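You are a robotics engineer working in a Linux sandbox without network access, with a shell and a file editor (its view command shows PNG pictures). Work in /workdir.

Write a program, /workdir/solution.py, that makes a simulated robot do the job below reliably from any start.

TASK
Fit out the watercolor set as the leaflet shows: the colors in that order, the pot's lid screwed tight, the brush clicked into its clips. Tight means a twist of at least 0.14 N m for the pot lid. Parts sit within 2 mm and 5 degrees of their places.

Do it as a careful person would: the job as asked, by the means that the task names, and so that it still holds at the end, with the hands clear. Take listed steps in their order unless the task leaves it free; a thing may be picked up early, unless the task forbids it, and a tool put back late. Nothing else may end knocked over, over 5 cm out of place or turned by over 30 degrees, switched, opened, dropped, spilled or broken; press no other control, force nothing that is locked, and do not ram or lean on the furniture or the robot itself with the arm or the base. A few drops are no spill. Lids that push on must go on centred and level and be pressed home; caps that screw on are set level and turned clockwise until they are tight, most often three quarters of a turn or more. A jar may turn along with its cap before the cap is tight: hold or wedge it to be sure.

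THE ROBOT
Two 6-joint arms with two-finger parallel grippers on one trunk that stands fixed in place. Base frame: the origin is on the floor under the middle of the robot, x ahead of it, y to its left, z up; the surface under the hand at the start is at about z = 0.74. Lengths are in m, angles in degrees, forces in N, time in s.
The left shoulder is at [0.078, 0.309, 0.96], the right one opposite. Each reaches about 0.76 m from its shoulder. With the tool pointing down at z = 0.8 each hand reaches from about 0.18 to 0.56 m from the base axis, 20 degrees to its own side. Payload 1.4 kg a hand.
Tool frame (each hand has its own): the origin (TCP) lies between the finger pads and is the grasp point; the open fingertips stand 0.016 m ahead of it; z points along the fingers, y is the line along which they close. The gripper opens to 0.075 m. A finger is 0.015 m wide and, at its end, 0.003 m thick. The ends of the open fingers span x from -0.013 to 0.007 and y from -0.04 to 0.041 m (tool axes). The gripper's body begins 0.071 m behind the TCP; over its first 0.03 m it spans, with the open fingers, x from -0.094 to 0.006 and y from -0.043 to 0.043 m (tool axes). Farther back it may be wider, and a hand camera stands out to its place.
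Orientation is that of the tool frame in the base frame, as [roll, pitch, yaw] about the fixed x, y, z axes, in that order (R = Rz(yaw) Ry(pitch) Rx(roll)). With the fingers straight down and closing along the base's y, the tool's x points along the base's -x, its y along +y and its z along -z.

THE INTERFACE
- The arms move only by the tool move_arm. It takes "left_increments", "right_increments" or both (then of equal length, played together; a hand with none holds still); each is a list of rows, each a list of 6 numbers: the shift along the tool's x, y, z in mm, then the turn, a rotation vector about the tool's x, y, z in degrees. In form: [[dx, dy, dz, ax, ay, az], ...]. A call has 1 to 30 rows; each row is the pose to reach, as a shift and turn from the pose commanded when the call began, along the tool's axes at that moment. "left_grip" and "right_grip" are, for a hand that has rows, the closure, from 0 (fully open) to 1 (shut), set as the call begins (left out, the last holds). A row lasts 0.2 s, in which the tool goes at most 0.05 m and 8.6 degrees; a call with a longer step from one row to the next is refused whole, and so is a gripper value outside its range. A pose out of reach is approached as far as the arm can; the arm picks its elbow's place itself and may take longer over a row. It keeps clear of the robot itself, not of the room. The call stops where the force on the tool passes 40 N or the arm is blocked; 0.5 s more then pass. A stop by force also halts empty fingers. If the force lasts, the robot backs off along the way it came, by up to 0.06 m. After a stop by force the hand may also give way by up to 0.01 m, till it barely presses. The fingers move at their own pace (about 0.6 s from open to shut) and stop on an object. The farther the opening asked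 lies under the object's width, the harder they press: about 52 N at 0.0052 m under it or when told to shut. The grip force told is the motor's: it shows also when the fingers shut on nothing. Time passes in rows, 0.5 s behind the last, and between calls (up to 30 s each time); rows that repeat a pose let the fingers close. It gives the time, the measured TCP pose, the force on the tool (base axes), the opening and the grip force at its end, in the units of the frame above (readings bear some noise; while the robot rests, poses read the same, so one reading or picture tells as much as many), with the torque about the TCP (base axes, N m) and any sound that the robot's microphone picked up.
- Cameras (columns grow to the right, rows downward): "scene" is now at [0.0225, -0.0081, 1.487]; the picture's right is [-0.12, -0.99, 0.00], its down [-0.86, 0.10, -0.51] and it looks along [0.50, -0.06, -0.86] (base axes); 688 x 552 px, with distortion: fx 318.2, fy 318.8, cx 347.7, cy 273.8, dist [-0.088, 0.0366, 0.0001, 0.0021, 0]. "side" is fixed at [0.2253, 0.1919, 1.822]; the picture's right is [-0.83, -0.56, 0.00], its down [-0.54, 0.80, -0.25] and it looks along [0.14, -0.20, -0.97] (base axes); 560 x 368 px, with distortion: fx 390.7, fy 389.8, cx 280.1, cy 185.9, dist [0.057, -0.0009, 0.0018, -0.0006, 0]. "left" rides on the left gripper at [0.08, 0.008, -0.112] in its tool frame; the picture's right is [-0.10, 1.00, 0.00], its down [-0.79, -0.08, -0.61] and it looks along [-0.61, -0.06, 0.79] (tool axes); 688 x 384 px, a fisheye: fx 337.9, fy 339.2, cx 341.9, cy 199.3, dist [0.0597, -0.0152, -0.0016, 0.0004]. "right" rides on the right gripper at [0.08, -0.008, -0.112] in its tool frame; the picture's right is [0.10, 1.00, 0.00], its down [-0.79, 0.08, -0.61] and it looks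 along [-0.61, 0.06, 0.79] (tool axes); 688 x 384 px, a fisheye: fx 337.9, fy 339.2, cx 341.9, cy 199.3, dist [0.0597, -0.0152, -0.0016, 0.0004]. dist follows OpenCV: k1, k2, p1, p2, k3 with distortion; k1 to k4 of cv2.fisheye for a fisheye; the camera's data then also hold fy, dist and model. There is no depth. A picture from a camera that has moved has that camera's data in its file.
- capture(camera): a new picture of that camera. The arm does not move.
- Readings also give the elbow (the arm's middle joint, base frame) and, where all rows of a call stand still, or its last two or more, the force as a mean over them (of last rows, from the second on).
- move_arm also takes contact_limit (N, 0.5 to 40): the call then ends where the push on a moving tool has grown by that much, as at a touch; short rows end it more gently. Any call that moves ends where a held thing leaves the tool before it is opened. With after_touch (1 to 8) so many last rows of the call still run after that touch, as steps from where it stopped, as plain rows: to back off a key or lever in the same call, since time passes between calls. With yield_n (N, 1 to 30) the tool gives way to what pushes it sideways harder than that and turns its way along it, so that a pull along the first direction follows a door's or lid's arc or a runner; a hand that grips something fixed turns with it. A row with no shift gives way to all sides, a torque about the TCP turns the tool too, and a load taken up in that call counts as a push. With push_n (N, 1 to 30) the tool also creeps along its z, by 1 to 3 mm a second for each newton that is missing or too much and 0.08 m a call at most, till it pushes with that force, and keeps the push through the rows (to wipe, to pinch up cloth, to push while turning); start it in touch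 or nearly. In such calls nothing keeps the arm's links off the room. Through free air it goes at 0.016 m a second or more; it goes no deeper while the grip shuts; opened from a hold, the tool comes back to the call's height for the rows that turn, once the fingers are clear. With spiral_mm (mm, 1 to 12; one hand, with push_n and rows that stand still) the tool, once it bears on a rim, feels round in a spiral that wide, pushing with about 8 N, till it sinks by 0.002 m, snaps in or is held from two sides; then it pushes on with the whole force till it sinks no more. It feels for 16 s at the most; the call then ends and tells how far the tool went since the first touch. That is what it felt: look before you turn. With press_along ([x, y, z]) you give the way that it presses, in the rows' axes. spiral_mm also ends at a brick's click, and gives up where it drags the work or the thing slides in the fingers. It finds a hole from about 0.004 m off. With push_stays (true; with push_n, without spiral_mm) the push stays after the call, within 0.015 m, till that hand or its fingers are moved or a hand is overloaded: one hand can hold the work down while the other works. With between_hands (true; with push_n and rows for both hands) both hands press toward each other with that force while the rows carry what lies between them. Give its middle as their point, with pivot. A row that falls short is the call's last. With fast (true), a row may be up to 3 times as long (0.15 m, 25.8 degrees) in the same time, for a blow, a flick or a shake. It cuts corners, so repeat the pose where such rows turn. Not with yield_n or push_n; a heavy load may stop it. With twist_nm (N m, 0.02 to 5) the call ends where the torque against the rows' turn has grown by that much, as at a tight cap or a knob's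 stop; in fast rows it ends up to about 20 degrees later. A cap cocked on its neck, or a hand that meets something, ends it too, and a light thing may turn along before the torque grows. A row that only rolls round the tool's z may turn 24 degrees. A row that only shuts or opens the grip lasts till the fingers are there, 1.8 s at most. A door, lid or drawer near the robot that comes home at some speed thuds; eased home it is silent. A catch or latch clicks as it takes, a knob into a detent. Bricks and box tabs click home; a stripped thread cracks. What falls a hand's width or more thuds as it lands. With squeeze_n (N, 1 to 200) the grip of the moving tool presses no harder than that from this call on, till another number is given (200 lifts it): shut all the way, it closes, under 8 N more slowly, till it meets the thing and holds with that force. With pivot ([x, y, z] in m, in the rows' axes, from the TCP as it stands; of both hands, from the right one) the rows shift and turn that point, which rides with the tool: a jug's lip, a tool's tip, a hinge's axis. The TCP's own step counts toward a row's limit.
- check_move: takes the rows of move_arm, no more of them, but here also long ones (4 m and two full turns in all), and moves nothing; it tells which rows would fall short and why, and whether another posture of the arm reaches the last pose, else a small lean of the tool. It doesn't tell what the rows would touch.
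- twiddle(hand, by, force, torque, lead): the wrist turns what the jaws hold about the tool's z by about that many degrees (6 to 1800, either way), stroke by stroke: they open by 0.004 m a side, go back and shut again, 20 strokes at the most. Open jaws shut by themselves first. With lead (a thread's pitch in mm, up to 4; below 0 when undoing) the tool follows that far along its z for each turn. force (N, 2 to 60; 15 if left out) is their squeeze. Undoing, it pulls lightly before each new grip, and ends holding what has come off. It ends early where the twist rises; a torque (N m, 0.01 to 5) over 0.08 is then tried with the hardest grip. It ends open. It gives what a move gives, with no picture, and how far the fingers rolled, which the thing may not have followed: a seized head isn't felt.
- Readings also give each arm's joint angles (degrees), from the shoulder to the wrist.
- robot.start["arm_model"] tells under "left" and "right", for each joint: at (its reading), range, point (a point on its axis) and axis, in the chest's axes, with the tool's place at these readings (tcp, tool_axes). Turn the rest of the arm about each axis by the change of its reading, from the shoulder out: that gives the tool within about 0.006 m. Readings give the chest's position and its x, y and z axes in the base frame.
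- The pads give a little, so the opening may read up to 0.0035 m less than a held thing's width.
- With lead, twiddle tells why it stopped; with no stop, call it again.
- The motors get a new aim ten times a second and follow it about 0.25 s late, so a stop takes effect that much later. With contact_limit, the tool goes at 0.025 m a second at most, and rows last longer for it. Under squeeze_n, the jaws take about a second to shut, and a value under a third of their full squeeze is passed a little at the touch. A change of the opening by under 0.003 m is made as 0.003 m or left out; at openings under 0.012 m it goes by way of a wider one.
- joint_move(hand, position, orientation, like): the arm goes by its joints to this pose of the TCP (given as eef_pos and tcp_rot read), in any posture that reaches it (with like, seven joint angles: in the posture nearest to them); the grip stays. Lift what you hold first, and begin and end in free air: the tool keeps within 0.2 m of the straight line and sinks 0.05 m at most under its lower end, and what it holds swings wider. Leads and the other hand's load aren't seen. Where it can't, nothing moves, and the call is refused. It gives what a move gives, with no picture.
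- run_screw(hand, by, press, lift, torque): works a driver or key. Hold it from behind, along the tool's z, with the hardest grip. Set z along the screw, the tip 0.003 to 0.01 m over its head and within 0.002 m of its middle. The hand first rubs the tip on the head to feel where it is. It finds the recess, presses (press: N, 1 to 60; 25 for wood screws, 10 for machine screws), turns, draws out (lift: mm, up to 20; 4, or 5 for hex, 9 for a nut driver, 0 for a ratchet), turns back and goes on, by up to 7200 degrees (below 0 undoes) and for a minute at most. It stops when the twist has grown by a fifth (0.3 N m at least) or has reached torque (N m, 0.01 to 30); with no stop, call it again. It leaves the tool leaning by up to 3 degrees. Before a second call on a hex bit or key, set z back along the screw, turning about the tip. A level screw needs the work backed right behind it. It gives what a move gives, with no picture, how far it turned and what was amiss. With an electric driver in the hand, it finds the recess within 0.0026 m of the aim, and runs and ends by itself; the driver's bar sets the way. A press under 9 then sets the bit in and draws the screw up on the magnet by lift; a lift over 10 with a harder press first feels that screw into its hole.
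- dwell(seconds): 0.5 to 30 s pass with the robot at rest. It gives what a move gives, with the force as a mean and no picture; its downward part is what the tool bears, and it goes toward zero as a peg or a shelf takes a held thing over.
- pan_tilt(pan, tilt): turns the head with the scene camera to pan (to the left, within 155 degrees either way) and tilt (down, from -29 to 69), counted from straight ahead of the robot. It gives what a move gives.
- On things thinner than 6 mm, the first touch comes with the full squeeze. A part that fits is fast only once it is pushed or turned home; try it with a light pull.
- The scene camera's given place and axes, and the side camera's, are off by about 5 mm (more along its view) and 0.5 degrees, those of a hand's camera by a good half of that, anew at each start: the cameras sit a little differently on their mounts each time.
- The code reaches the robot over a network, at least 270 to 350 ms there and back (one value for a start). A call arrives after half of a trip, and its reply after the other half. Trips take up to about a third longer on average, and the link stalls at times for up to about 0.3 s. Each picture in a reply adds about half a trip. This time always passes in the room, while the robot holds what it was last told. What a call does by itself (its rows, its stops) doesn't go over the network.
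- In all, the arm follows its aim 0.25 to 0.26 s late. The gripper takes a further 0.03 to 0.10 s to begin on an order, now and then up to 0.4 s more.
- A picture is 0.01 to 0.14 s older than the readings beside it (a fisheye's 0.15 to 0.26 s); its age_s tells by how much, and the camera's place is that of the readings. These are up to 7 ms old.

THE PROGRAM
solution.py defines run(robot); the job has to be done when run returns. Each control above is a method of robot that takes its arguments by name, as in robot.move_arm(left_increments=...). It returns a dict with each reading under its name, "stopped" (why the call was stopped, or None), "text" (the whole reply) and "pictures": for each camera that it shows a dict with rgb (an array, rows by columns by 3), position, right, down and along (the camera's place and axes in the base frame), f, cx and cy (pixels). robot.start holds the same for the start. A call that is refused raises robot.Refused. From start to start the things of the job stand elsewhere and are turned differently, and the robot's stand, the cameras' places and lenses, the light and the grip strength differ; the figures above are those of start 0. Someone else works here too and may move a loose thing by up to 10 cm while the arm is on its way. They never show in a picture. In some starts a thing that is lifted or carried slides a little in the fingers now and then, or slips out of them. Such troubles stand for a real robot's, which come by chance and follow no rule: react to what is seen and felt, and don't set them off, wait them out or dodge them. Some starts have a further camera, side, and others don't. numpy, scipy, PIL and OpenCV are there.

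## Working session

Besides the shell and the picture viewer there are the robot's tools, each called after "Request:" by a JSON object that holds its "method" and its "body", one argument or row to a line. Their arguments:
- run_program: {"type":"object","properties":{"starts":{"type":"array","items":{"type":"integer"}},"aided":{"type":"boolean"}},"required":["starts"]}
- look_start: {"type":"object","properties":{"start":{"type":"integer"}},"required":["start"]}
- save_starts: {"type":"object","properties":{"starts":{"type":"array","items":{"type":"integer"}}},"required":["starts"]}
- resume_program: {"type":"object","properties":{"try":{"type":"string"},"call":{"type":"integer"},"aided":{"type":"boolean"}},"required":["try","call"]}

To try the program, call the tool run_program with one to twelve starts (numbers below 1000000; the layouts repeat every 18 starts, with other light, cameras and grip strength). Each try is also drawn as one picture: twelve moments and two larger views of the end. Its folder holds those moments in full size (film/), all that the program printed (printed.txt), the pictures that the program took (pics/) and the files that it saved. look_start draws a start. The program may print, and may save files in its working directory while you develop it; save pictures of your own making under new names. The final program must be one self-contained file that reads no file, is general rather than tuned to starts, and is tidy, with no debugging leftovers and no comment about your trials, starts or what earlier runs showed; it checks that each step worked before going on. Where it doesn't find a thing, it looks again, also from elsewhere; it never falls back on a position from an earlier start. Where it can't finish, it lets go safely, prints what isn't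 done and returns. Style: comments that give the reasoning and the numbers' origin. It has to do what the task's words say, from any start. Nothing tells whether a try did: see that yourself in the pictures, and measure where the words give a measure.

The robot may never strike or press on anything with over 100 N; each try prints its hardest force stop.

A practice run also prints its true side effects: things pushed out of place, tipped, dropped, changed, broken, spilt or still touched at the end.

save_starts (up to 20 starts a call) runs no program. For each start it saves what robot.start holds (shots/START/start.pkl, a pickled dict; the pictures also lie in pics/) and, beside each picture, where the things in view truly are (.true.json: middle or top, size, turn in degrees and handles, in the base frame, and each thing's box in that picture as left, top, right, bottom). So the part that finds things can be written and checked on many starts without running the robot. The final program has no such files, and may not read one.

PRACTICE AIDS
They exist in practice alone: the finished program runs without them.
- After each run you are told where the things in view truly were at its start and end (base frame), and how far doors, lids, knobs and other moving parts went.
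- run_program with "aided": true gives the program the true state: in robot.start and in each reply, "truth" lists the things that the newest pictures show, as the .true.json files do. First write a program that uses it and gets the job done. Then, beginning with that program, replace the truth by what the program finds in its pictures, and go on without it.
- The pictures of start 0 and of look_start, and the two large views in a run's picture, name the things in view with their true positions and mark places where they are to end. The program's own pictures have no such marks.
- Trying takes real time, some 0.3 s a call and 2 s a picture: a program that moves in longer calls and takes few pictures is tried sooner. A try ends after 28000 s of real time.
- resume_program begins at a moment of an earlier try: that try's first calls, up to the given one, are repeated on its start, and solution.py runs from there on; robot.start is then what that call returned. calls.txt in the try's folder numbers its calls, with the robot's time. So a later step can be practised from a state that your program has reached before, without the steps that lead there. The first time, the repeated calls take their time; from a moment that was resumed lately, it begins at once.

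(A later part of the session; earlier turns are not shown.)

```bash
cd /workdir; cat src/p8_bench.py src/p6_arm.py
```

```text
# ----------------------------------------------------------------------------
# The bench: what is known about the scene, and looking at it
# ----------------------------------------------------------------------------

class Bench:
    def __init__(self, robot):
        self.robot = robot
        self.arms = [Arm(robot, name) for name in SIDE]
        self.busy = None            # the arm that is out over the table
        self.load = None            # the Transfer whose part it holds
        self.block = None
        self.block_lost = False
        self.fixed = Terrain()
        self.top = None             # the cells of the table's top
        self.parts = []
        self.chance = np.random.default_rng(0)      # so that a second look differs from the first

    def terrain(self, without=None):
        terrain = Terrain(self.fixed.heights).add(self.block, BLOCK.solids)
        for part in self.parts:
            if part is not without and part.T is not None:
                terrain.add(part.T, [CAKE_CORE] if part.seat is not None and part.shape is CAKE else part.shape.solids)
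        return terrain

    def unexplored(self):
        """The terrain where the loose things may be anywhere."""
        return Terrain(np.maximum(self.fixed.heights, TABLE + TALLEST))

    def screens(self, without=None):
        """The solids of the parts, which hide edges from the camera."""
        return [(part.T, solid) for part in self.parts if part.T is not None and part is not without
                and np.linalg.norm(part.centre - self.block[:3, 3]) < 0.15 for solid in part.shape.solids]

    # -- getting about

    @staticmethod
    def rest_pose(arm):
        return hand_pose((0.22, 0.5 * arm.side, 0.97), 50 * arm.side)

    def travel(self, arm, goal, terrain, **options):
        """Brings an arm and its load to a pose, once the other arm is out of its way."""
        if self.busy is not arm:
            self.park()
        self.busy = arm
        load = None if self.load is None else apply(self.load.held, footprint(self.load.part))
        arm.swing(route(arm, goal, terrain, load), **options)

    def reaches(self, arm, viewpoint, terrain):
        """Goes to one of several viewpoints, if there is a way to it."""
        try:
            self.travel(arm, viewpoint, terrain, opening=0.075)
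        except Trouble:
            if arm.astray:
                raise
            return False
        return True

    def park(self):
        arm = self.busy
        if arm is not None:
            self.travel(arm, self.rest_pose(arm), self.unexplored() if self.top is None else self.terrain())
            arm.restart(arm.q)
            self.busy = None

    @staticmethod
    def airy(arm, poses, terrain, opening=0.075, margin=15 * MM):
        """Those of the poses that the arm can take with room to spare, and their joint angles."""
        poses = poses[arm.kin.room(arm.joints_for(poses)) > margin / (3 * MM)]
        points = np.vstack(hand_points(opening, arm.side))
        poses = poses[(terrain.clearance(poses, points, 1.6 * margin) > margin) & (clear_of_robot(poses, points) > 0.02)]
        return poses, arm.joints_for(poses)

    # -- looking

    def viewpoints(self, arm, target, terrain):
        """Poses from which the target shows clear of the fingers, and their joint angles."""
        yaw, pitch, distance = grid(np.arange(-180, 180, 15), (-15, 0, 10, 20, 30, 40), (0.21, 0.25, 0.29, 0.33)).T
        poses = hand_pose((0, 0, 0), yaw, pitch)
        cameras = poses @ arm.lens
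        sight = cameras[:, :3, :3] @ unit(np.array([0, -0.25, 1]))
        poses[:, :3, 3] = target - distance[:, None] * sight - cameras[:, :3, 3]
        return self.airy(arm, poses, terrain)

    def beside(self, arm, hand, part, opening, terrain):
        """A pose near the hand's and turned like it, from which the part shows at about 28 degrees to
        how it does from there. The two views tell its depth, and the arm's errors are alike in both."""
        steps = np.arange(-0.1, 0.101, 0.02)
        poses, _ = self.airy(arm, shifts(grid(steps, steps, (0.005, 0.025, 0.05))) @ hand, terrain, opening, 9 * MM)
        if not len(poses):
            return raised(hand, 0.01)
        view, corners = arm.view(opening), apply(part.T, part.corners)
        worth = np.array([view.worth(corners, T @ arm.lens).mean() for T in poses])
        parallax = angle_between((poses @ arm.lens)[:, :3, 3] - part.centre, (hand @ arm.lens)[:3, 3] - part.centre)
        return poses[np.argmax(worth * np.minimum(parallax, 28) - 30 * np.linalg.norm((poses - hand)[:, :3, 3], axis=1))]

    def survey(self, arm, spots, count, earlier=()):
        """Pictures that together best show what the earlier ones leave unseen of the spots."""
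        terrain, view = self.unexplored(), arm.view(0.075)
        x, y, z, yaw, pitch = grid(np.arange(0.22, 0.7, 0.045), np.arange(-0.15, 0.5, 0.05) * arm.side, (0.86, 0.92),
                                   np.arange(-150, 151, 30), (-20, 0, 20, 35)).T
        poses = shifts(np.c_[x, y, z]) @ hand_pose((0, 0, 0), yaw, pitch)
        poses, q = self.airy(arm, poses[self.chance.random(len(poses)) < 0.5], terrain)
        worth = np.array([view.worth(spots, T @ arm.lens) for T in poses])
        seen, chosen, pictures = sum(picture.worth(spots) for picture in earlier), [], []
        for _ in range(count):
            chosen.append(np.exp(-seen - worth).sum(1).argmin())
            seen = seen + worth[chosen[-1]]
            worth[np.linalg.norm(poses[:, :3, 3] - poses[chosen[-1], :3, 3], axis=1) < 0.05] = 0
        while chosen:
            nearest = min(chosen, key=lambda i: np.abs(q[i] - arm.q).max())
            chosen.remove(nearest)
            if self.reaches(arm, poses[nearest], terrain):
                pictures.append(arm.look())
                show("survey", pictures[-1])
        return pictures

    def table_spots(self):
        spots = grid(np.arange(0.17, 0.76, 0.03), np.arange(-0.51, 0.52, 0.03), [TABLE])
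        off = self.fixed if self.top is None else Terrain(np.where(self.top, TABLE, 1))
        return spots[off.under(spots, 0) < TABLE + 0.01]

    def survey_side(self, arm, earlier):
        spots = self.table_spots()
        return self.survey(arm, spots[spots[:, 1] * arm.side > -0.04], 7, earlier)

    def sight(self, picture, screens):
        """The block's pose as a hand's picture shows it. The arms' errors come to some 3 mm and a degree,
        so a block that shows three times as far off has been moved."""
        fits = []
        for radii in ((10, 7, 5, 3, 2, 2), (4, 3, 2, 2), None):
            fits.append(block_in_view(picture, self.block, 4, screens) if radii is None else
                        Fit(BLOCK, self.block, [picture], loosely(self.block, 4, 0.6), radii, screens, STEADY))
            if fits[-1].support > 0.72:
                break
        fit = max(fits, key=lambda f: f.support)
        off = to_twist(inv(self.block) @ fit.T) / sigmas(1, 1)
        note("sight %.2f/%d" % (fit.support, fit.seen), off)
        if fit.support < 0.5 or np.linalg.norm(off[:3]) > 10 or np.linalg.norm(off[3:]) > 3.5:
            show("noblock", picture, (BLOCK, fit.T, screens))
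            self.block_lost = True
            raise Trouble("the block doesn't show where it was")
        return fit.T

    # -- finding

    def find_block(self):
        """Looks for the block with the head's camera. Returns the picture that shows it."""
        self.park()
        for pan, tilt in ((0, 58), (-15, 50), (15, 50), (0, 66)):
            self.robot.pan_tilt(pan=pan, tilt=tilt)
            scene = Picture(self.robot.capture(camera="scene")["pictures"]["scene"])
            fit = block_in_scene(scene)
            if fit is not None:
                break
        else:
            raise Trouble("the block is nowhere to be seen")
        T = shift(fit.T[0, 3], fit.T[1, 3], TABLE) @ rz(heading(fit.T[:3, 0]))
        note("block %.2f" % fit.support, T[:3, 3] / MM, heading(T[:3, 0]))
        show("scene", scene, (BLOCK, T))
        # The arms are calibrated against the first estimate, so that stands unless the block was moved.
        if self.block is None or np.abs(apply(T - self.block, BLOCK.solids[0].corners)).max() > 3.5 * MM:
            self.block = T
            for part in self.parts:
                if part.seat is not None:
                    part.T = T @ part.seat
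        self.block_lost = False
        return scene

    def calibrate(self, arm):
        """Looks at the block from postures as unlike as can be, to learn where the hand truly is.
        Returns the pictures, or none if they don't agree."""
        terrain = self.unexplored()
        tried, sightings, pictures, arm.errors = [], [], [], Arm.USUAL
        for _ in range(8):
            poses, q = self.viewpoints(arm, self.block[:3, 3], terrain)
            if tried:
                i = np.linalg.norm((q[:, None] - tried) * (2, 2, 2, 2, 2, 1), axis=-1).min(1).argmax()
            else:
                i = np.abs(q - np.median(q, 0)).sum(1).argmin()
            tried.append(q[i])
            if not self.reaches(arm, poses[i], terrain):
                continue
            first, picture = arm.picture is None, arm.look()
            if first:
                arm.lens = lens_from_fingers(arm.lens, [(picture, arm.opening)])
            fit = block_in_view(picture, self.block, 4 if sightings else 8)
            if fit.support > 0.55 and fit.seen > 100:
                seen = inv(picture.T) @ fit.T
                sightings.append((arm.q, arm.way, self.block @ inv(seen), adjoint(seen) @ fit.spread @ adjoint(seen).T))
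                left_over = arm.calibrate(sightings)
                picture.T = sightings[-1][2]
                pictures.append(picture)
        note("calibrated", arm.name, len(sightings), left_over if sightings else "")
        return pictures if len(sightings) >= 5 and np.sort(left_over)[-2] < 2.5 else []

    def explore(self):
        """Calibrates each arm and looks over its side of the table. Then finds the boards and the parts."""
        for arm in self.arms:
            arm.restart(arm.joints_for(self.rest_pose(arm)))
        self.fixed = furnishings(self.find_block())
        pictures = []
        for arm in self.arms:
            for _ in range(4):
                block, own = self.block, self.calibrate(arm)
                own += self.survey_side(arm, pictures + own) if own else []
                self.find_block()
                if own and self.block is block:
                    break
            else:
                raise Trouble("the %s hand's camera doesn't show the block" % arm.name)
            arm.green[:] = table_green(own)
            pictures += own
        self.map_table(pictures)
        keep("pictures", pictures, self)
        locate(self.parts, pictures, self.terrain(), self.top)
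        for part in self.parts:
            if part.shape is BRUSH and part.T is not None and part.centre[2] > self.fixed.under(part.centre, 0) + 9 * MM:
                self.fixed.add(part.flat(part.T), RESTS)

    def map_table(self, pictures):
        """Notes the table's free top, the boards on it and the shirts' edges, which the head's picture missed."""
        plan = plan_view(pictures, TABLE + 8 * MM)
        _, patches = cv2.connectedComponents(opened((plan[..., 0] > 0.2) & (plan[..., 1] > 0.65), 6 * MM))
        shirts = np.isin(patches, patches[self.fixed.heights > TABLE + 0.01]) & (patches > 0)
        self.fixed = Terrain(np.maximum(self.fixed.heights, Terrain(TABLE + np.float32(0.03) * shirts).grown_by(4 * MM)))
        self.top = table_top(plan) & (self.fixed.grown_by(12 * MM) < TABLE + 0.01)
        off_block = Terrain().add(self.block, BLOCK.solids).grown_by(8 * MM) < TABLE + MM
        for T, solids in boards_in(plan, self.top & off_block):
            self.fixed.add(T, solids)

    def find(self, part):
        """Looks for a lost part: round where it was last, then all over the table."""
        if part.last_seen is not None:
            spots = self.table_spots()
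            spots = spots[np.linalg.norm((spots - part.last_seen)[:, :2], axis=1) < 0.13]
            arm = min(self.arms, key=lambda arm: np.linalg.norm(part.last_seen - arm.kin.foot) - 0.1 * (arm is self.busy))
            locate(self.parts, self.survey(arm, spots, 4), self.terrain(), self.top)
        if part.T is None:
            pictures = []
            for arm in sorted(self.arms, key=lambda arm: arm is not self.busy):
                pictures += self.survey_side(arm, pictures)
            for other in self.parts:
                other.T = None if other.seat is None else other.T
            locate(self.parts, pictures, self.terrain(), self.top)
        if part.T is None:
            part.last_seen = None
            raise Trouble("the %s is nowhere to be seen" % part.name)
# ----------------------------------------------------------------------------
# An arm: where it truly is, and how to get it somewhere in spite of soft joints
# ----------------------------------------------------------------------------

class Arm:
    """Poses given to an arm are true poses of the hand (the frame of its fingers) in the base frame.
    q is what the joints read, aim what they were last told."""

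    # Measured on the joints, in degrees: how far they trail their aim through friction, how far the
    # link trails the motor through play, and how far it bends for each N m of its own weight.
    FRICTION = rad([0.2, 0.85, 0.5, 0.55, 0.55, 0.42])
    PLAY = rad([0.15, 0.03, 0, 0, 0.06, 0.04])
    BENDING = rad([0, 0, 0, 0.5, 0.7, 0])
    # The joints' stiffness in N m a radian: the force readings over how far the joints trail.
    STIFFNESS = np.array([80, 80, 80, 20, 10, 10])
    # How far off the arm's foot, its joints' zeros and the fingers' seat may be.
    DOUBT = np.r_[sigmas((15, 10, 4), (0.3, 0.4, 1.0)), rad([0.5, 0.4, 0.5, 2.5, 2.5, 2.5]), sigmas((0.6, 0.5, 1.2), 0.15)]
    # Under its own weight the whole arm leans back and the shoulder gives.
    USUAL = np.r_[0, 0, -2 * MM, rad([0, -0.7, 0]), rad([0, 0.7, 0, 0, 0, 0]), -1.4 * MM, 0, -1.8 * MM, 0, 0, 0]

    def __init__(self, robot, name):
        self.robot, self.name, self.side = robot, name, SIDE[name]
        self.kin = Kinematics(robot.start["arm_model"][name], np.array(robot.start["chest position"]))
        # The camera's pose in the hand's frame, as the robot's data give it until the fingers are seen.
        u, _, v = np.linalg.svd([[-0.0977 * self.side, -0.787, -0.6092],
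                                 [0.9952, -0.0772 * self.side, -0.0599 * self.side], [0, -0.6121, 0.7907]])
        self.lens = pose(u @ v, (0.08, 0.008 * self.side, -0.1123))
        self.errors = self.USUAL
        self.way = np.zeros(6)      # the direction in which each joint last moved
        self.q = None
        self.note(robot.start)
        self.aim = self.q
        self.lag = np.array([self.FRICTION, self.FRICTION])     # as last seen, turning back and forth
        self.run = np.zeros(6)      # how far each joint has been driven since it last turned round
        self.green = np.zeros(3)    # the table's tones in its camera
        self.picture = None
        self.astray = False         # after a stop the robot picks an aim of its own

    # -- where the hand is

    def note(self, reply):
        R = Rotation.from_euler("xyz", reply[self.name + "_tcp_rot"], degrees=True).as_matrix()
        q = self.kin.inverse(pose(R, reply[self.name + "_eef_pos"]))
        if np.isnan(q).any():
            q = rad(np.delete(reply[self.name + "_joint angles"], 2))
        if self.q is not None:
            self.way = np.clip(self.way + (q - self.q) / rad(0.15), -1, 1)
        self.q, self.opening, self.clock = q, reply[self.name + "_opening"], reply["clock"]

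    def flex(self, q, way, errors):
        """What the links' true angles have over the readings."""
        frames = self.kin.frames(q)
        weight = apply(frames[-1], (-0.044, 0, -0.1))        # the gripper's kilogram
        torque = np.zeros(np.shape(q))
        for joint, axis in ((3, 1), (4, 2)):
            lever = weight - frames[joint][..., :3, 3] + 0.4 * (frames[4] - frames[joint])[..., :3, 3]
            torque[..., joint] = (np.cross(lever, -9.81 * UP) * frames[joint][..., :3, axis]).sum(-1)
        return errors[6:12] - self.PLAY * way + self.BENDING * torque * self.kin.sign

    def hand_at(self, q, way=0, errors=None):
        errors = self.errors if errors is None else errors
        foot = about(self.kin.foot, from_twist(errors[:6]))
        return foot @ self.kin.forward(q + self.flex(q, way, errors)) @ from_twist(errors[12:])

    @property
    def hand(self):
        return self.hand_at(self.q, self.way)

    def joints_for(self, hand):
        """The readings at which the hand is at a pose (or at each of many); NaN if out of reach."""
        foot = about(self.kin.foot, from_twist(self.errors[:6]))
        links = self.kin.inverse(inv(foot) @ hand @ inv(from_twist(self.errors[12:])))
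        return links - self.flex(links - self.errors[6:12], 0, self.errors)

    def calibrate(self, sightings):
        """Fits the errors to (readings, ways, camera's pose, its covariance) from several postures.
        Returns what is left of each, in standard deviations."""
        q, way, seen, spread = (np.array(column) for column in zip(*sightings))
        whiten = np.linalg.cholesky(inv(2 * spread + np.diag(sigmas(0.45, 0.1) ** 2)))

        def left_over(x):
            twists = [to_twist(T) for T in inv(seen) @ self.hand_at(q, way, self.USUAL + x * self.DOUBT) @ self.lens]
            return np.einsum("nij,ni->nj", whiten, twists)

        x = least_squares(lambda x: np.r_[left_over(x).ravel(), x], np.zeros(18), loss="soft_l1", f_scale=2).x
        self.errors = self.USUAL + x * self.DOUBT
        return np.sqrt((left_over(x) ** 2).mean(1))

    def look(self):
        """A picture from the hand's camera. It is up to 0.26 s old, so the arm must have come to rest."""
        self.picture = Picture(self.robot.capture(camera=self.name)["pictures"][self.name])
        self.picture.T, self.picture.green = self.hand @ self.lens, self.green
        self.picture.border[292:, 150:540] = 1
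        return self.view(self.opening)

    def view(self, opening):
        """The last picture, with the fingers reckoned at an opening."""
        picture = copy(self.picture)
        picture.robot = [(inv(self.lens) @ shift(0, side * opening / 2, 0), solid)
                         for side, solids in FINGER_SOLIDS.items() for solid in solids]
        return picture

    # -- moving

    def send(self, aims, opening=None, **options):
        """Plays joint aims as rows. Rows count from the last aim, so that is tracked here."""
        aims = np.array(aims)
        for part in np.array_split(aims, (len(aims) - 1) // 20 + 1):
            steps = inv(self.kin.forward(self.aim)) @ self.kin.forward(part)
            options[self.name + "_increments"] = [(to_twist(T) / sigmas(1, 1)).tolist() for T in steps]
            if opening is not None:
                options[self.name + "_grip"] = float(np.clip(1 - opening / 0.075, 0, 1))
            try:
                reply = self.robot.move_arm(**options)
            except self.robot.Refused as refusal:
                raise Trouble(str(refusal)) from None
            self.aim = part[-1]
            self.note(reply)
            self.reply = reply
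            if reply["stopped"] or any("out of reach" in key for key in reply):
                note(self.name, "stopped:", reply["stopped"], [key for key in reply if "out of reach" in key])
                self.aim, self.astray = self.q, True
                raise Trouble("the arm was stopped")
        return reply

    def rows(self, aims, pace=1.0):
        """Fills a path of joint aims out to rows of at most pace times 35 mm and 7 degrees, of the
        tool or of any joint, which start and end gently."""
        corners = np.vstack([self.aim, aims])
        places = np.linspace(0, len(corners) - 1, 12 * len(corners))
        fine = np.stack([np.interp(places, np.arange(len(corners)), column) for column in corners.T], 1)
        T = self.kin.forward(fine)
        steps = np.array([to_twist(step) for step in inv(T[:-1]) @ T[1:]])
        turns = np.maximum(np.linalg.norm(steps[:, 3:], axis=1), np.abs(np.diff(fine, axis=0)).max(1))
        effort = np.maximum(np.linalg.norm(steps[:, :3], axis=1) / 0.035, turns / rad(7))
        effort = np.r_[0, np.cumsum(np.maximum(effort, 1e-6))] / pace
        count = int(np.ceil(effort[-1] + 1.5))
        speed = np.minimum(1, 0.35 * np.minimum(np.arange(1, count + 1), np.arange(count, 0, -1)))
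        speed = speed if speed.sum() >= effort[-1] else np.r_[speed[:count // 2], 1, speed[count // 2:]]
        marks = np.cumsum(speed) / speed.sum() * effort[-1]
        return np.stack([np.interp(marks, effort, column) for column in fine.T], 1)

    def leads(self, path):
        """Aims that bring the joints along a path: each runs ahead by its friction."""
        aims, last, lead = [], self.q, self.aim - self.q
        self.run = np.zeros(6)
        for q in path:
            gap = np.where(np.abs(q - last) > rad(0.07), q - last, 0)
            self.run = np.where(gap * self.run < 0, 0, self.run) + gap
            lead = np.where(gap > 0, self.lag[1], np.where(gap < 0, -self.lag[0], lead))
            last = last + gap
            aims.append(last + lead)
        return np.array(aims)

    def learn(self, trust):
        """Notes, after a move through free air, how far the joints that had a run-up trail their aim."""
        for row, way in enumerate((-1, 1)):
            trail = np.clip(way * (self.aim - self.q), -self.FRICTION, 2.5 * self.FRICTION)
            self.lag[row] += trust * (way * self.run > rad(0.5)) * (trail - self.lag[row])

    def swing(self, path, pace=1.0, **options):
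        """Along a path of joint angles, through free air."""
        path = np.array(path)
        rows = self.rows(np.vstack([path[:-1], self.leads(path)[-1]]), pace)
        self.send(np.vstack([rows, rows[-1]]), **options)
        self.learn(0.35)

    def press(self, poses, force):
        """Through the poses, bearing down with a force: the aim lies beyond by what the joints give."""
        path = self.joints_for(np.array(poses))
        aims = [q + self.kin.jacobian(q).T @ np.r_[-force * UP, 0, 0, 0] / self.STIFFNESS for q in path]
        return self.send(self.rows(aims, 0.5))

    def glide(self, *poses, step=6 * MM, **options):
        """In straight lines through the poses, by about a step to a row."""
        line = [self.hand]
        for target in poses:
            twist = to_twist(inv(line[-1]) @ target)
            count = int(np.hypot(np.linalg.norm(twist[:3]), 0.05 * np.linalg.norm(twist[3:])) / step) + 1
            line += list(line[-1] @ from_twist(np.arange(1, count + 1)[:, None] / count * twist))
        path = self.joints_for(np.array(line[1:]))
        if (self.kin.room(path) < -4).any():
            raise Trouble("out of reach")
        # The path is that of the links, which trail the motors by the play.
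        links = np.vstack([self.q - self.PLAY * self.way, path])
        ways = [self.way]
        for gap in np.diff(links, axis=0):
            ways.append(np.where(np.abs(gap) > rad(0.03), np.sign(gap), ways[-1]))
        aims = self.leads(path + self.PLAY * ways[1:])
        return self.send(np.vstack([aims, aims[-1]]), **options)

    def settle(self, target, way, sideways, lengthways):
        """Comes to a pose from the direction `way`. The joints stick and then jump by half a degree, so a
        miss can't be made up from rest: the hand backs off and comes again, knowing how they trail."""
        for _ in range(4):
            self.glide(shift(way * 0.014) @ target, target, step=5 * MM)
            self.learn(0.9)
            miss = (self.hand - target)[:3, 3]
            note("settle", miss / MM)
            if np.linalg.norm(miss - way * (miss @ way)) < sideways and abs(miss @ way) < lengthways:
                break

    def grip(self, opening, **options):
        """Moves the fingers. Their jolt would set off a joint that still strains toward its aim, so
        first the aim is taken back to the middle of the band in which friction holds the joints."""
        self.send([self.q + (self.lag[1] - self.lag[0]) / 2])
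        self.send([self.aim], opening, **options)

    def restart(self, q):
        """Goes to a posture by the robot's own joint move, which makes the aim known for certain."""
        T = self.kin.forward(q)
        angles = Rotation.from_matrix(T[:3, :3]).as_euler("xyz", degrees=True)
        try:
            self.note(self.robot.joint_move(hand=self.name, position=T[:3, 3].tolist(), orientation=angles.tolist()))
        except self.robot.Refused as refusal:
            raise Trouble(str(refusal)) from None
        self.aim, self.astray = q, False
```

```bash
cd /workdir; cat src/p2_shape.py src/p3_models.py; cat dev/xr.py
```

```text
# ----------------------------------------------------------------------------
# Shapes: the edges that a camera sees, and the solids that hide and obstruct
# ----------------------------------------------------------------------------

class Solid:
    """The convex hull of some corners."""

    def __init__(self, corners):
        self.corners = np.asarray(corners, float)
        hull = ConvexHull(self.corners)
        self.planes = np.unique(hull.equations.round(6), axis=0)
        ends = self.corners[hull.simplices]
        steps = np.linspace(0, 1, 4)[:, None, None, None]
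        self.outline = (ends + steps * (np.roll(ends, 1, 1) - ends)).reshape(-1, 3)

    def holds(self, point):
        return (self.planes[:, :3] @ point + self.planes[:, 3] < 0).all()

    def hides(self, eye, points, margin):
        """Does the line of sight pass through the solid, grown by margin, before it gets to the point?"""
        at_eye = eye @ self.planes[:, :3].T + self.planes[:, 3] - margin
        at_point = points @ self.planes[:, :3].T + self.planes[:, 3] - margin
        fall = at_eye - at_point
        crossing = at_eye / np.where(np.abs(fall) < 1e-9, 1e-9, fall)
        enter = np.where(fall > -1e-9, crossing, 0).max(-1)
        leave = np.where(fall <= -1e-9, crossing, 1).min(-1)
        return enter < leave


def box(x, y, z):
    """A box from three ranges in mm."""
    return Solid(np.array([(a, b, c) for a in x for b in y for c in z]) * MM)


def drum(*rings):
    """A round solid about z from (radius, z) pairs in mm."""
    a = np.arange(16) * np.pi / 8
    return Solid(np.vstack([np.c_[r * np.cos(a), r * np.sin(a), 0 * a + z] for r, z in rings]) * MM)


class Shape:
    """A thing's model. Edges are sampled as points, each with its direction and its two faces."""

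    OPEN = (0, 0, 0, 1, 1, 0)

    def __init__(self, *solids):
        self.solids = list(solids)
        self.screens = []           # solids that hide some of the thing's own edges
        self.samples = []
        self.cones = []

    def edge(self, points, along, wings, normals, kind, window=OPEN):
        """wings reach from the edge across each face. kind is 1 for a ridge, -1 for a groove and 0 for
        a soft bend, seen only in outline. An edge in a hollow is seen through window: its middle,
        half sizes and whether it is round."""
        columns = [points, along, *wings, *normals, [kind], window]
        self.samples.append(np.hstack([np.broadcast_to(c, (len(points), np.shape(c)[-1])) for c in columns]))

    def sweep(self, profile, kinds, half=None, centre=(0, 0), step=2.5):
        """Carries a profile of (outward, z) pairs round an axis, or round a rectangle of the given half
        sizes (all mm). The profile runs up the outside, inward over the top and down into any hollow.
        kinds has a sign for each of its bends: ^ ridge, v groove or change of colour, ~ soft, . unseen."""
        profile, centre = np.array(profile, float), np.r_[centre, 0.0]
        runs = unit(np.diff(profile, axis=0))
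        for i, kind in enumerate(kinds, 1):
            if kind == ".":
                continue
            r, z = profile[i]
            base, out = self.ring(r, half, step)
            window = self.OPEN
            rim = np.flatnonzero(profile[:i, 1] == profile[:i, 1].max())[-1]
            if z < profile[rim, 1] - 0.5:
                size = profile[rim, 0] + np.array(half or (0, 0))
                window = np.r_[np.r_[centre + UP * profile[rim, 1], size] * MM, half is None]
            wings = [(out * dr + UP * dz) * MM for dr, dz in profile[[i - 1, i + 1]] - profile[i]]
            normals = [out * dz - UP * dr for dr, dz in runs[i - 1:i + 1]]
            self.edge((centre + base + UP * z) * MM, np.cross(UP, out), wings, normals, "v~^".index(kind) - 1, window)
        for (r0, z0), (r1, z1) in zip(profile, profile[1:]):
            if z1 - z0 < 4:
                continue
            share = (np.arange(int((z1 - z0) / step) + 1) + 0.5) / (int((z1 - z0) / step) + 1)
            r, z = r0 + share * (r1 - r0), z0 + share * (z1 - z0)
            if half is None:
                for side in (-1, 1):
                    self.cones += [(a * MM, b * MM, (r1 - r0) / (z1 - z0), side) for a, b in zip(r, z)]
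                continue
            for sx, sy in ((1, 1), (1, -1), (-1, 1), (-1, -1)):
                self.edge((centre + np.c_[sx * (half[0] + r), sy * (half[1] + r), z]) * MM, UP,
                          [(0, -2 * sy * half[1] * MM, 0), (-2 * sx * half[0] * MM, 0, 0)],
                          [(sx, 0, 0), (0, sy, 0)], 1)
        return self

    @staticmethod
    def ring(r, half, step):
        """Points round a circle or a rectangle, and the outward direction at each."""
        if half is None:
            a = np.linspace(0, 2 * np.pi, max(8, int(2 * np.pi * r / step)), endpoint=False)
            out = np.c_[np.cos(a), np.sin(a), 0 * a]
            return out * r, out
        points, outs = [], []
        for axis, sign in ((0, 1), (1, 1), (0, -1), (1, -1)):
            out, reach = np.eye(3)[axis] * sign, half[1 - axis] + r - 1.5
            places = np.linspace(-reach, reach, int(2 * reach / step) + 1)
            points.append(out * (half[axis] + r) + places[:, None] * np.cross(UP, out))
            outs.append(np.tile(out, (len(places), 1)))
        return np.vstack(points), np.vstack(outs)

    @cached_property
    def table(self):
        return np.vstack(self.samples)

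    def edges(self, eye, stride=1):
        """The edge points, their directions and whether each shows from the eye (or from each of many)."""
        table = self.table[::stride]
        points, along, kind, window = table[:, 0:3], table[:, 3:6], table[:, 18], table[:, 19:]
        sight = eye[..., None, :] - points
        first, second = ((sight * table[:, k:k + 3]).sum(-1) > 0 for k in (12, 15))
        shown = np.where(kind > 0, first | second, np.where(kind < 0, first & second, first != second))
        rise = (window[:, 2] - points[:, 2]) / np.maximum(sight[..., 2], 1e-6)
        through = np.abs(points[:, :2] + rise[..., None] * sight[..., :2] - window[:, :2]) / window[:, 3:5]
        shown &= (window[:, 2] == 0) | (np.where(window[:, 5] > 0, np.hypot(*np.moveaxis(through, -1, 0)),
                                                 through.max(-1)) < 0.96)
        points, along = np.broadcast_to(points, sight.shape), np.broadcast_to(along, sight.shape)
        if self.cones:
            # A cone's outline lies where the line of sight grazes it.
            r, z, slope, side = np.array(self.cones)[::stride].T
            x, y, height = (eye[..., k, None] for k in range(3))
            cosine = (r + slope * (height - z)) / (np.hypot(x, y) + 1e-9)
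            a = np.arctan2(y, x) + side * np.arccos(np.clip(cosine, -1, 1))
            points = np.concatenate([points, np.stack([r * np.cos(a), r * np.sin(a), z + 0 * a], -1)], -2)
            along = np.concatenate([along, unit(np.stack([slope * np.cos(a), slope * np.sin(a), 1 + 0 * a], -1))], -2)
            shown = np.concatenate([shown, np.abs(cosine) < 0.8], -1)
        return points, along, shown


# ----------------------------------------------------------------------------
# Fitting shapes to pictures
# ----------------------------------------------------------------------------

def edge_pixels(picture, T, points, along):
    """The pixels of edge points of a thing at T (camera's frame), and the edge's normal at each."""
    pixels = picture.pixels(apply(T, points))
    way = unit(picture.pixels(apply(T, points + 0.1 * MM * along)) - pixels)
    return pixels, np.stack([-way[..., 1], way[..., 0]], -1)


def likeness(shape, poses, picture, blur=1.0, stride=2):
    """For each of many poses, how well the picture's edges run along the shape's (-1 to 1)."""
    grain = cv2.GaussianBlur(picture.grain, (0, 0), blur) * picture.open_view[..., None]
    scores = []
    for batch in np.array_split(inv(picture.T) @ poses, len(poses) // 500 + 1):
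        points, along, shown = shape.edges(inv(batch)[:, :3, 3], stride)
        pixels, normal = edge_pixels(picture, batch, points, along)
        found = sample(grain, pixels) * picture.shows(pixels)[..., None]
        match = found[..., 0] * (2 * normal[..., 0] ** 2 - 1) + found[..., 1] * 2 * normal[..., 0] * normal[..., 1]
        scores.append((match * shown).sum(-1) / (shown.sum(-1) + 1))
    return np.concatenate(scores)


def find_edges(shape, T, picture, radius, screens):
    """Looks across each visible edge of a thing at T for the picture's edge, within radius pixels.
    Returns the edge points, the pixels found, the normals there, the contrasts and the weights."""
    seen = inv(picture.T) @ T
    eye = inv(seen)[:3, 3]
    points, along, shown = shape.edges(eye)
    pixels, normal = edge_pixels(picture, seen, points, along)
    shown = shown & picture.shows(pixels)

    # An edge beside a face that shows only 1 to 3 pixels wide blurs into its neighbour.
    weight = np.ones(len(points))
    table, count = shape.table, len(shape.table)
    for wing, face in ((6, 12), (9, 15)):
        across = picture.pixels(apply(seen, table[:, :3] + table[:, wing:wing + 3])) - pixels[:count]
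        width = np.abs((across * normal[:count]).sum(-1))
        facing = ((eye - table[:, :3]) * table[:, face:face + 3]).sum(-1) > 0
        weight[:count][facing & (width > 0.8) & (width < 2.8) & (table[:, 18] != 0)] = 0.25

    others = [(inv(seen) @ where, solid) for where, solid in picture.robot]
    others += [(inv(T) @ where, solid) for where, solid in screens] + [(np.eye(4), s) for s in shape.screens]
    for where, solid in others:
        back = inv(where)
        shown[shown] = ~solid.hides(apply(back, eye), apply(back, points[shown]), 0.8 * MM)
    points, pixels, normal, weight = points[shown], pixels[shown], normal[shown], weight[shown]
    if not len(points):
        return points, pixels, normal, weight, weight

    steps = np.arange(-radius - 1, radius + 1.1, 0.5)
    beside = np.array([-1.5, 0, 1.5])[:, None, None, None] * (normal[:, None, ::-1] * [1, -1])
    profile = sample(picture.smooth, pixels[:, None] + steps[:, None] * normal[:, None] + beside,
                     cv2.INTER_CUBIC).mean(0)
    contrast = np.linalg.norm(profile[:, :-2] - profile[:, 2:], axis=-1) / (profile.mean((1, 2))[:, None] + 10)
    steps = steps[1:-1]
    peak = np.pad((contrast[:, 1:-1] >= contrast[:, :-2]) & (contrast[:, 1:-1] > contrast[:, 2:]), ((0, 0), (1, 1)))
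    best = np.clip((peak * np.sqrt(contrast) * np.exp(-0.5 * (steps / (0.7 * radius)) ** 2)).argmax(1), 1, len(steps) - 2)
    rows = np.arange(len(best))
    before, top, after = (contrast[rows, best + k] for k in (-1, 0, 1))
    offset = steps[best] + np.clip(0.25 * (before - after) / np.minimum(before - 2 * top + after, -1e-9), -0.5, 0.5)
    return points, pixels + offset[:, None] * normal, normal, top * peak[rows, best], weight


STEADY = sigmas(0.01, 0.01)


class Fit:
    """Fits a shape's pose to its edges in several pictures.

    prior is a pose and its information matrix (for twists in the thing's frame). Each picture's
    camera may be off by wobble; the pose that results is the one that suits the last picture.
    support is the share of visible edge points that have an edge within a pixel, seen their number."""

    def __init__(self, shape, T, pictures, prior, radii=(5, 3, 2, 2), screens=(), wobble=sigmas(0.7, 0.15)):
        count = len(pictures)
        slack = np.zeros((count, 6))
        for radius in radii:
            found = [find_edges(shape, T @ from_twist(s), p, radius, screens) for p, s in zip(pictures, slack)]
            for _ in range(3):
                A = np.diag(np.r_[np.zeros(6), np.tile(wobble ** -2.0, count)])
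                A[:6, :6] = prior[1]
                b = -A @ np.r_[to_twist(inv(prior[0]) @ T), slack.ravel()]
                self.hits = []
                for i, (picture, (points, pixels, normal, contrast, weight)) in enumerate(zip(pictures, found)):
                    seen = inv(picture.T) @ T @ from_twist(slack[i])
                    nudged = apply(seen, points + 0.01 * MM * np.r_[[np.zeros(3)], np.eye(3)][:, None])
                    miss = ((picture.pixels(nudged) - pixels) * normal).sum(-1)
                    slope = (miss[1:] - miss[0]).T / (0.01 * MM)
                    J, miss = np.c_[slope, np.cross(points, slope)], miss[0]
                    # Neighbouring points share their errors, hence the generous 0.8 pixels.
                    clear = np.clip(contrast / 0.08 - 0.3, 0, 1)
                    w = weight * clear / (1 + (miss / max(0.4, radius / 4)) ** 2) / 0.8 ** 2
                    for one in (0, 6 + 6 * i):
                        b[one:one + 6] -= J.T @ (w * miss)
                        for other in (0, 6 + 6 * i):
                            A[one:one + 6, other:other + 6] += J.T @ (w[:, None] * J)
                    self.hits.append((weight @ (clear * np.exp(-0.5 * (miss / 0.7) ** 2)), weight.sum()))
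                step = np.linalg.solve(A, b)
                T, slack = T @ from_twist(step[:6]), slack + step[6:].reshape(-1, 6)
        self.T = T @ from_twist(slack[-1])
        last = np.c_[np.eye(6), np.zeros((6, 6 * count - 6)), np.eye(6)]
        self.spread = last @ inv(A) @ last.T
        good, self.seen = np.sum(self.hits, 0)
        self.support = good / (self.seen + 5)


def loosely(T, shift_mm=30, turn_deg=30):
    """A prior round a pose."""
    return T, np.diag(sigmas(shift_mm, turn_deg) ** -2.0)


def grid(*axes):
    """Every combination of the values of the axes, one to a row."""
    return np.stack(np.meshgrid(*axes, indexing="ij"), -1).reshape(-1, len(axes))


# ----------------------------------------------------------------------------
# The things of the job and the gripper, as measured in the hand cameras' pictures (mm)
# ----------------------------------------------------------------------------

POCKETS = ((-37.8, 43.9), (-37.8, -16.1))
POT_RECESS, DISH_RECESS = (66.0, 43.9), (66.0, -20.0)
CELLS = (-37.4, -12.5, 12.5, 37.4)
CLIPS = ((-28.0, -64.0), (36.0, -64.0))
BRUSH_PLACE = (10.0, -64.0, 29.0)   # the middle of its handle; the leaflet shows the bristles toward -x
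BLOCK_TOP, BLOCK_FLOOR, RACK_FLOOR = 16.5, 12.3, 8.3
LID_SET, LID_DOWN, PITCH = 40.5, 35.5, 3.0      # the lid's edge over the pot's foot, and the thread's pitch


def block_shape():
    clips = [box((x - 4, x + 4), (y - 8.3, y + 8.3), (BLOCK_TOP, 29.5)) for x, y in CLIPS]
    shape = Shape(box((-105, 105), (-80, 80), (0, BLOCK_TOP)), *clips)
    shape.screens = clips
    shape.sweep([(-9, 1.5), (0, 1.5), (0, BLOCK_TOP), (-9, BLOCK_TOP)], "^^", (105, 80), step=4)
    hollow = np.array([(9, BLOCK_TOP), (0, BLOCK_TOP), (0, BLOCK_FLOOR), (-9, BLOCK_FLOOR)])
    for centre in POCKETS:
        shape.sweep(hollow, "^v", (53.7, 19.75), centre, step=4)
    shape.sweep(hollow + (19.8, 0), "^v", None, POT_RECESS, step=4)
    return shape.sweep(hollow + (21.9, 0), "^v", None, DISH_RECESS, step=4)


def rack_shape():
    shape = Shape(box((-53, 53), (-19, 19), (0, 13)))
    shape.sweep([(-5, 0.4), (0, 0.4), (0, 12.9), (-3, 12.9)], "^^", (52.6, 18.8), step=3)
    for x in CELLS:
        shape.sweep([(4, 12.9), (0, 12.9), (0, RACK_FLOOR), (-8, RACK_FLOOR)], "^v", (10.65, 15.9), (x, 0), step=3)
    return shape


# The edges are bevelled, so they show about 0.5 mm inside the solids.
BLOCK, RACK = block_shape(), rack_shape()
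CAKE = Shape(box((-9.5, 9.5), (-15, 15), (0, 14))).sweep(
    [(-5, 0.5), (0, 0.5), (0, 8), (-0.66, 13.3), (-8, 13.3)], "^v^", (9.45, 14.85), step=2)
CAKE_CORE = box((-6, 6), (-15, 15), (0, 14))        # what is in the way of fingers that go between cakes
POT = Shape(drum((19, 0), (19, 46))).sweep(
    [(0, 0), (17.6, 0), (19.05, 2), (19.05, 35), (17.5, 36), (17.5, 45.8), (14.25, 45.8), (14.25, 4)], "~~..^^")
LID = Shape(drum((21.5, 0), (21.5, 13))).sweep([(10, 0.5), (21.5, 0.5), (21.2, 12.4), (0, 12.4)], "^^")
# The jar is the pot with its lid screwed down.
JAR = Shape(drum((19, 0), (19, LID_DOWN)), drum((21.5, LID_DOWN), (21.5, LID_DOWN + 13)))
JAR.sweep([(0, 0), (17.6, 0), (19.05, 2), (19.05, LID_DOWN - 3)], "~~")
JAR.sweep(np.array([(10, 0.5), (21.5, 0.5), (21.2, 12.4), (0, 12.4)]) + (0, LID_DOWN), "^^")
JAR.screens = [drum((17, 2), (17, LID_DOWN)), drum((19.5, LID_DOWN + 2), (19.5, LID_DOWN + 11))]
DISH = Shape(drum((21, 0), (24, 19))).sweep(
    [(10, 0.7), (20.5, 0.7), (22.6, 13.7), (24, 18.1), (22.25, 18.1), (18.1, 3.1), (0, 3.1)], "^.^^v")
# The brush's z runs along it, from the middle of the handle toward the bristles.
BRUSH = Shape(drum((5, -50), (5, 50), (3.5, 80), (1, 89))).sweep(
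    [(0, -50.3), (3, -50.3), (5, -47), (5, 50), (3.4, 69), (3.6, 74), (0.5, 89), (0, 89)], "~~vv..", step=1.8)
BRUSH.sweep([(0, -50), (3.8, -50), (4.5, -47)], "^", step=0.7)      # its end tells where it is lengthwise
# It comes on two rests, which hold it this high over the table.
RESTS, RESTS_TOP = [box((-1, 1), (-9, 9), (z - 5, z + 5)) for z in (-28, 36)], 16

# A finger's sections in the hand's frame: z, x of its back, thickness. Its front is at x = 7.
FINGER = np.array([(15.85, -4.2, 2.75), (0, -18.1, 5.6), (-10.84, -24.6, 7.5), (-25, -34, 13.4), (-62, -80, 26)])


def finger_solids(side):
    def section(z, back, thickness):
        return [(x, side * y, z) for x in (7, back) for y in (0, thickness)]

    return [Solid(np.array(section(*a) + section(*b)) * MM) for a, b in zip(FINGER[[0, 2]], FINGER[[2, 4]])]


FINGER_SOLIDS = {side: finger_solids(side) for side in (-1, 1)}


def finger_shape(opening):
    """The outlines of both fingers near their tips, as the hand's camera sees them."""
    shape = Shape()
    for side in (-1, 1):
        z, back, thickness = FINGER[:4].T
        lines = [np.c_[0 * z + 7, side * (opening / MM / 2 + thickness), z]]
        if opening > 0.05:
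            lines.append(np.c_[back, 0 * z + side * opening / MM / 2, z])
        for line in lines:
            for a, b in zip(line, line[1:]):
                points = a + np.linspace(0.12, 0.88, 8)[:, None] * (b - a)
                shape.edge(points * MM, unit(b - a), [UP, UP], [-UP, -UP], 1)
        tip = np.tile((7, side * (opening / MM / 2 + 0.7), z[0]), (3, 1))
        shape.edge(tip * MM, (0, 1, 0), [UP, UP], [-UP, -UP], 1)
    return shape
"""judge benchmark for cakes with the colour outline"""
from dbg import *
import glob,sys,re
def cases(pat,kind='cake'):
    for d in sorted(glob.glob('../runs/'+pat)):
        L=open(d+'/notes.txt').read().split('\n'); seen=set()
        last={}
        for i,l in enumerate(L):
            m=re.match(r'\[(\d+)\] JUDGE (.*) seated',l)
            t=m and re.match(r'.*TRUE .*? \[(.*?)\] tilt (\d+) yaw (\S+)',L[i+1])
            if t: last[m.group(1)]=(m.group(2),np.array(t.group(1).split(),float),int(t.group(2)))
        for n,(name,tr,tilt) in last.items():
            if kind not in name: continue
            F=[load(f) for f in sorted(glob.glob(d+'/raw/%04d_judge*'%int(n)))]
            yield d.split('/')[-1],n,name,[f[0] for f in F],F[0][1][1][1],F[0][1][1][2],tr,tilt
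SLAB=Shape().sweep([(-5,8),(0,8),(-.5,13.3),(-8,13.3)],'~~',(9.45,14.85),step=1.2)
def hued(p):
    q=copy(p); s=p.smooth+6; q.smooth=(100*s/s.mean(-1,keepdims=True)).astype(np.float32); return q
if __name__=='__main__':
  out=[]
  for run,n,name,pics,S,screens,tr,tilt in cases(sys.argv[1]):
    P=[hued(p) for p in pics]
    f=Fit(SLAB,S,P,loosely(S,4,10),(9,6,4,3,2,2),screens,sigmas(.3,.05))
    tw=to_twist(inv(S)@f.T)/sigmas(1,1); c=(apply(inv(S)@f.T,(0,0,.0105))-(0,0,.0105))/MM
    g=Fit(SLAB,S,P,(S,np.diag(sigmas((1.5,1.5,.4),(.3,.3,2))**-2.)),(9,6,4,3,2,2),screens,sigmas(.3,.05))
    good=abs(tr[2]-.4)<1.6 and tilt<4
    out.append((good,c[2],np.hypot(*tw[3:5]),f.support,g.support))
    if not good or abs(c[2])>1.5 or np.hypot(*tw[3:5])>6 or g.support<.6: print(run,n,name,'GOOD' if good else 'BAD',c,tw[3:],'%.2f %.2f'%(f.support,g.support),'true',tr,tilt)
  o=np.array(out); o=o[o[:,0]>0]; np.set_printoptions(precision=2); print(len(o),np.percentile(o[:,1:],[0,5,50,95,100],axis=0).T)
```

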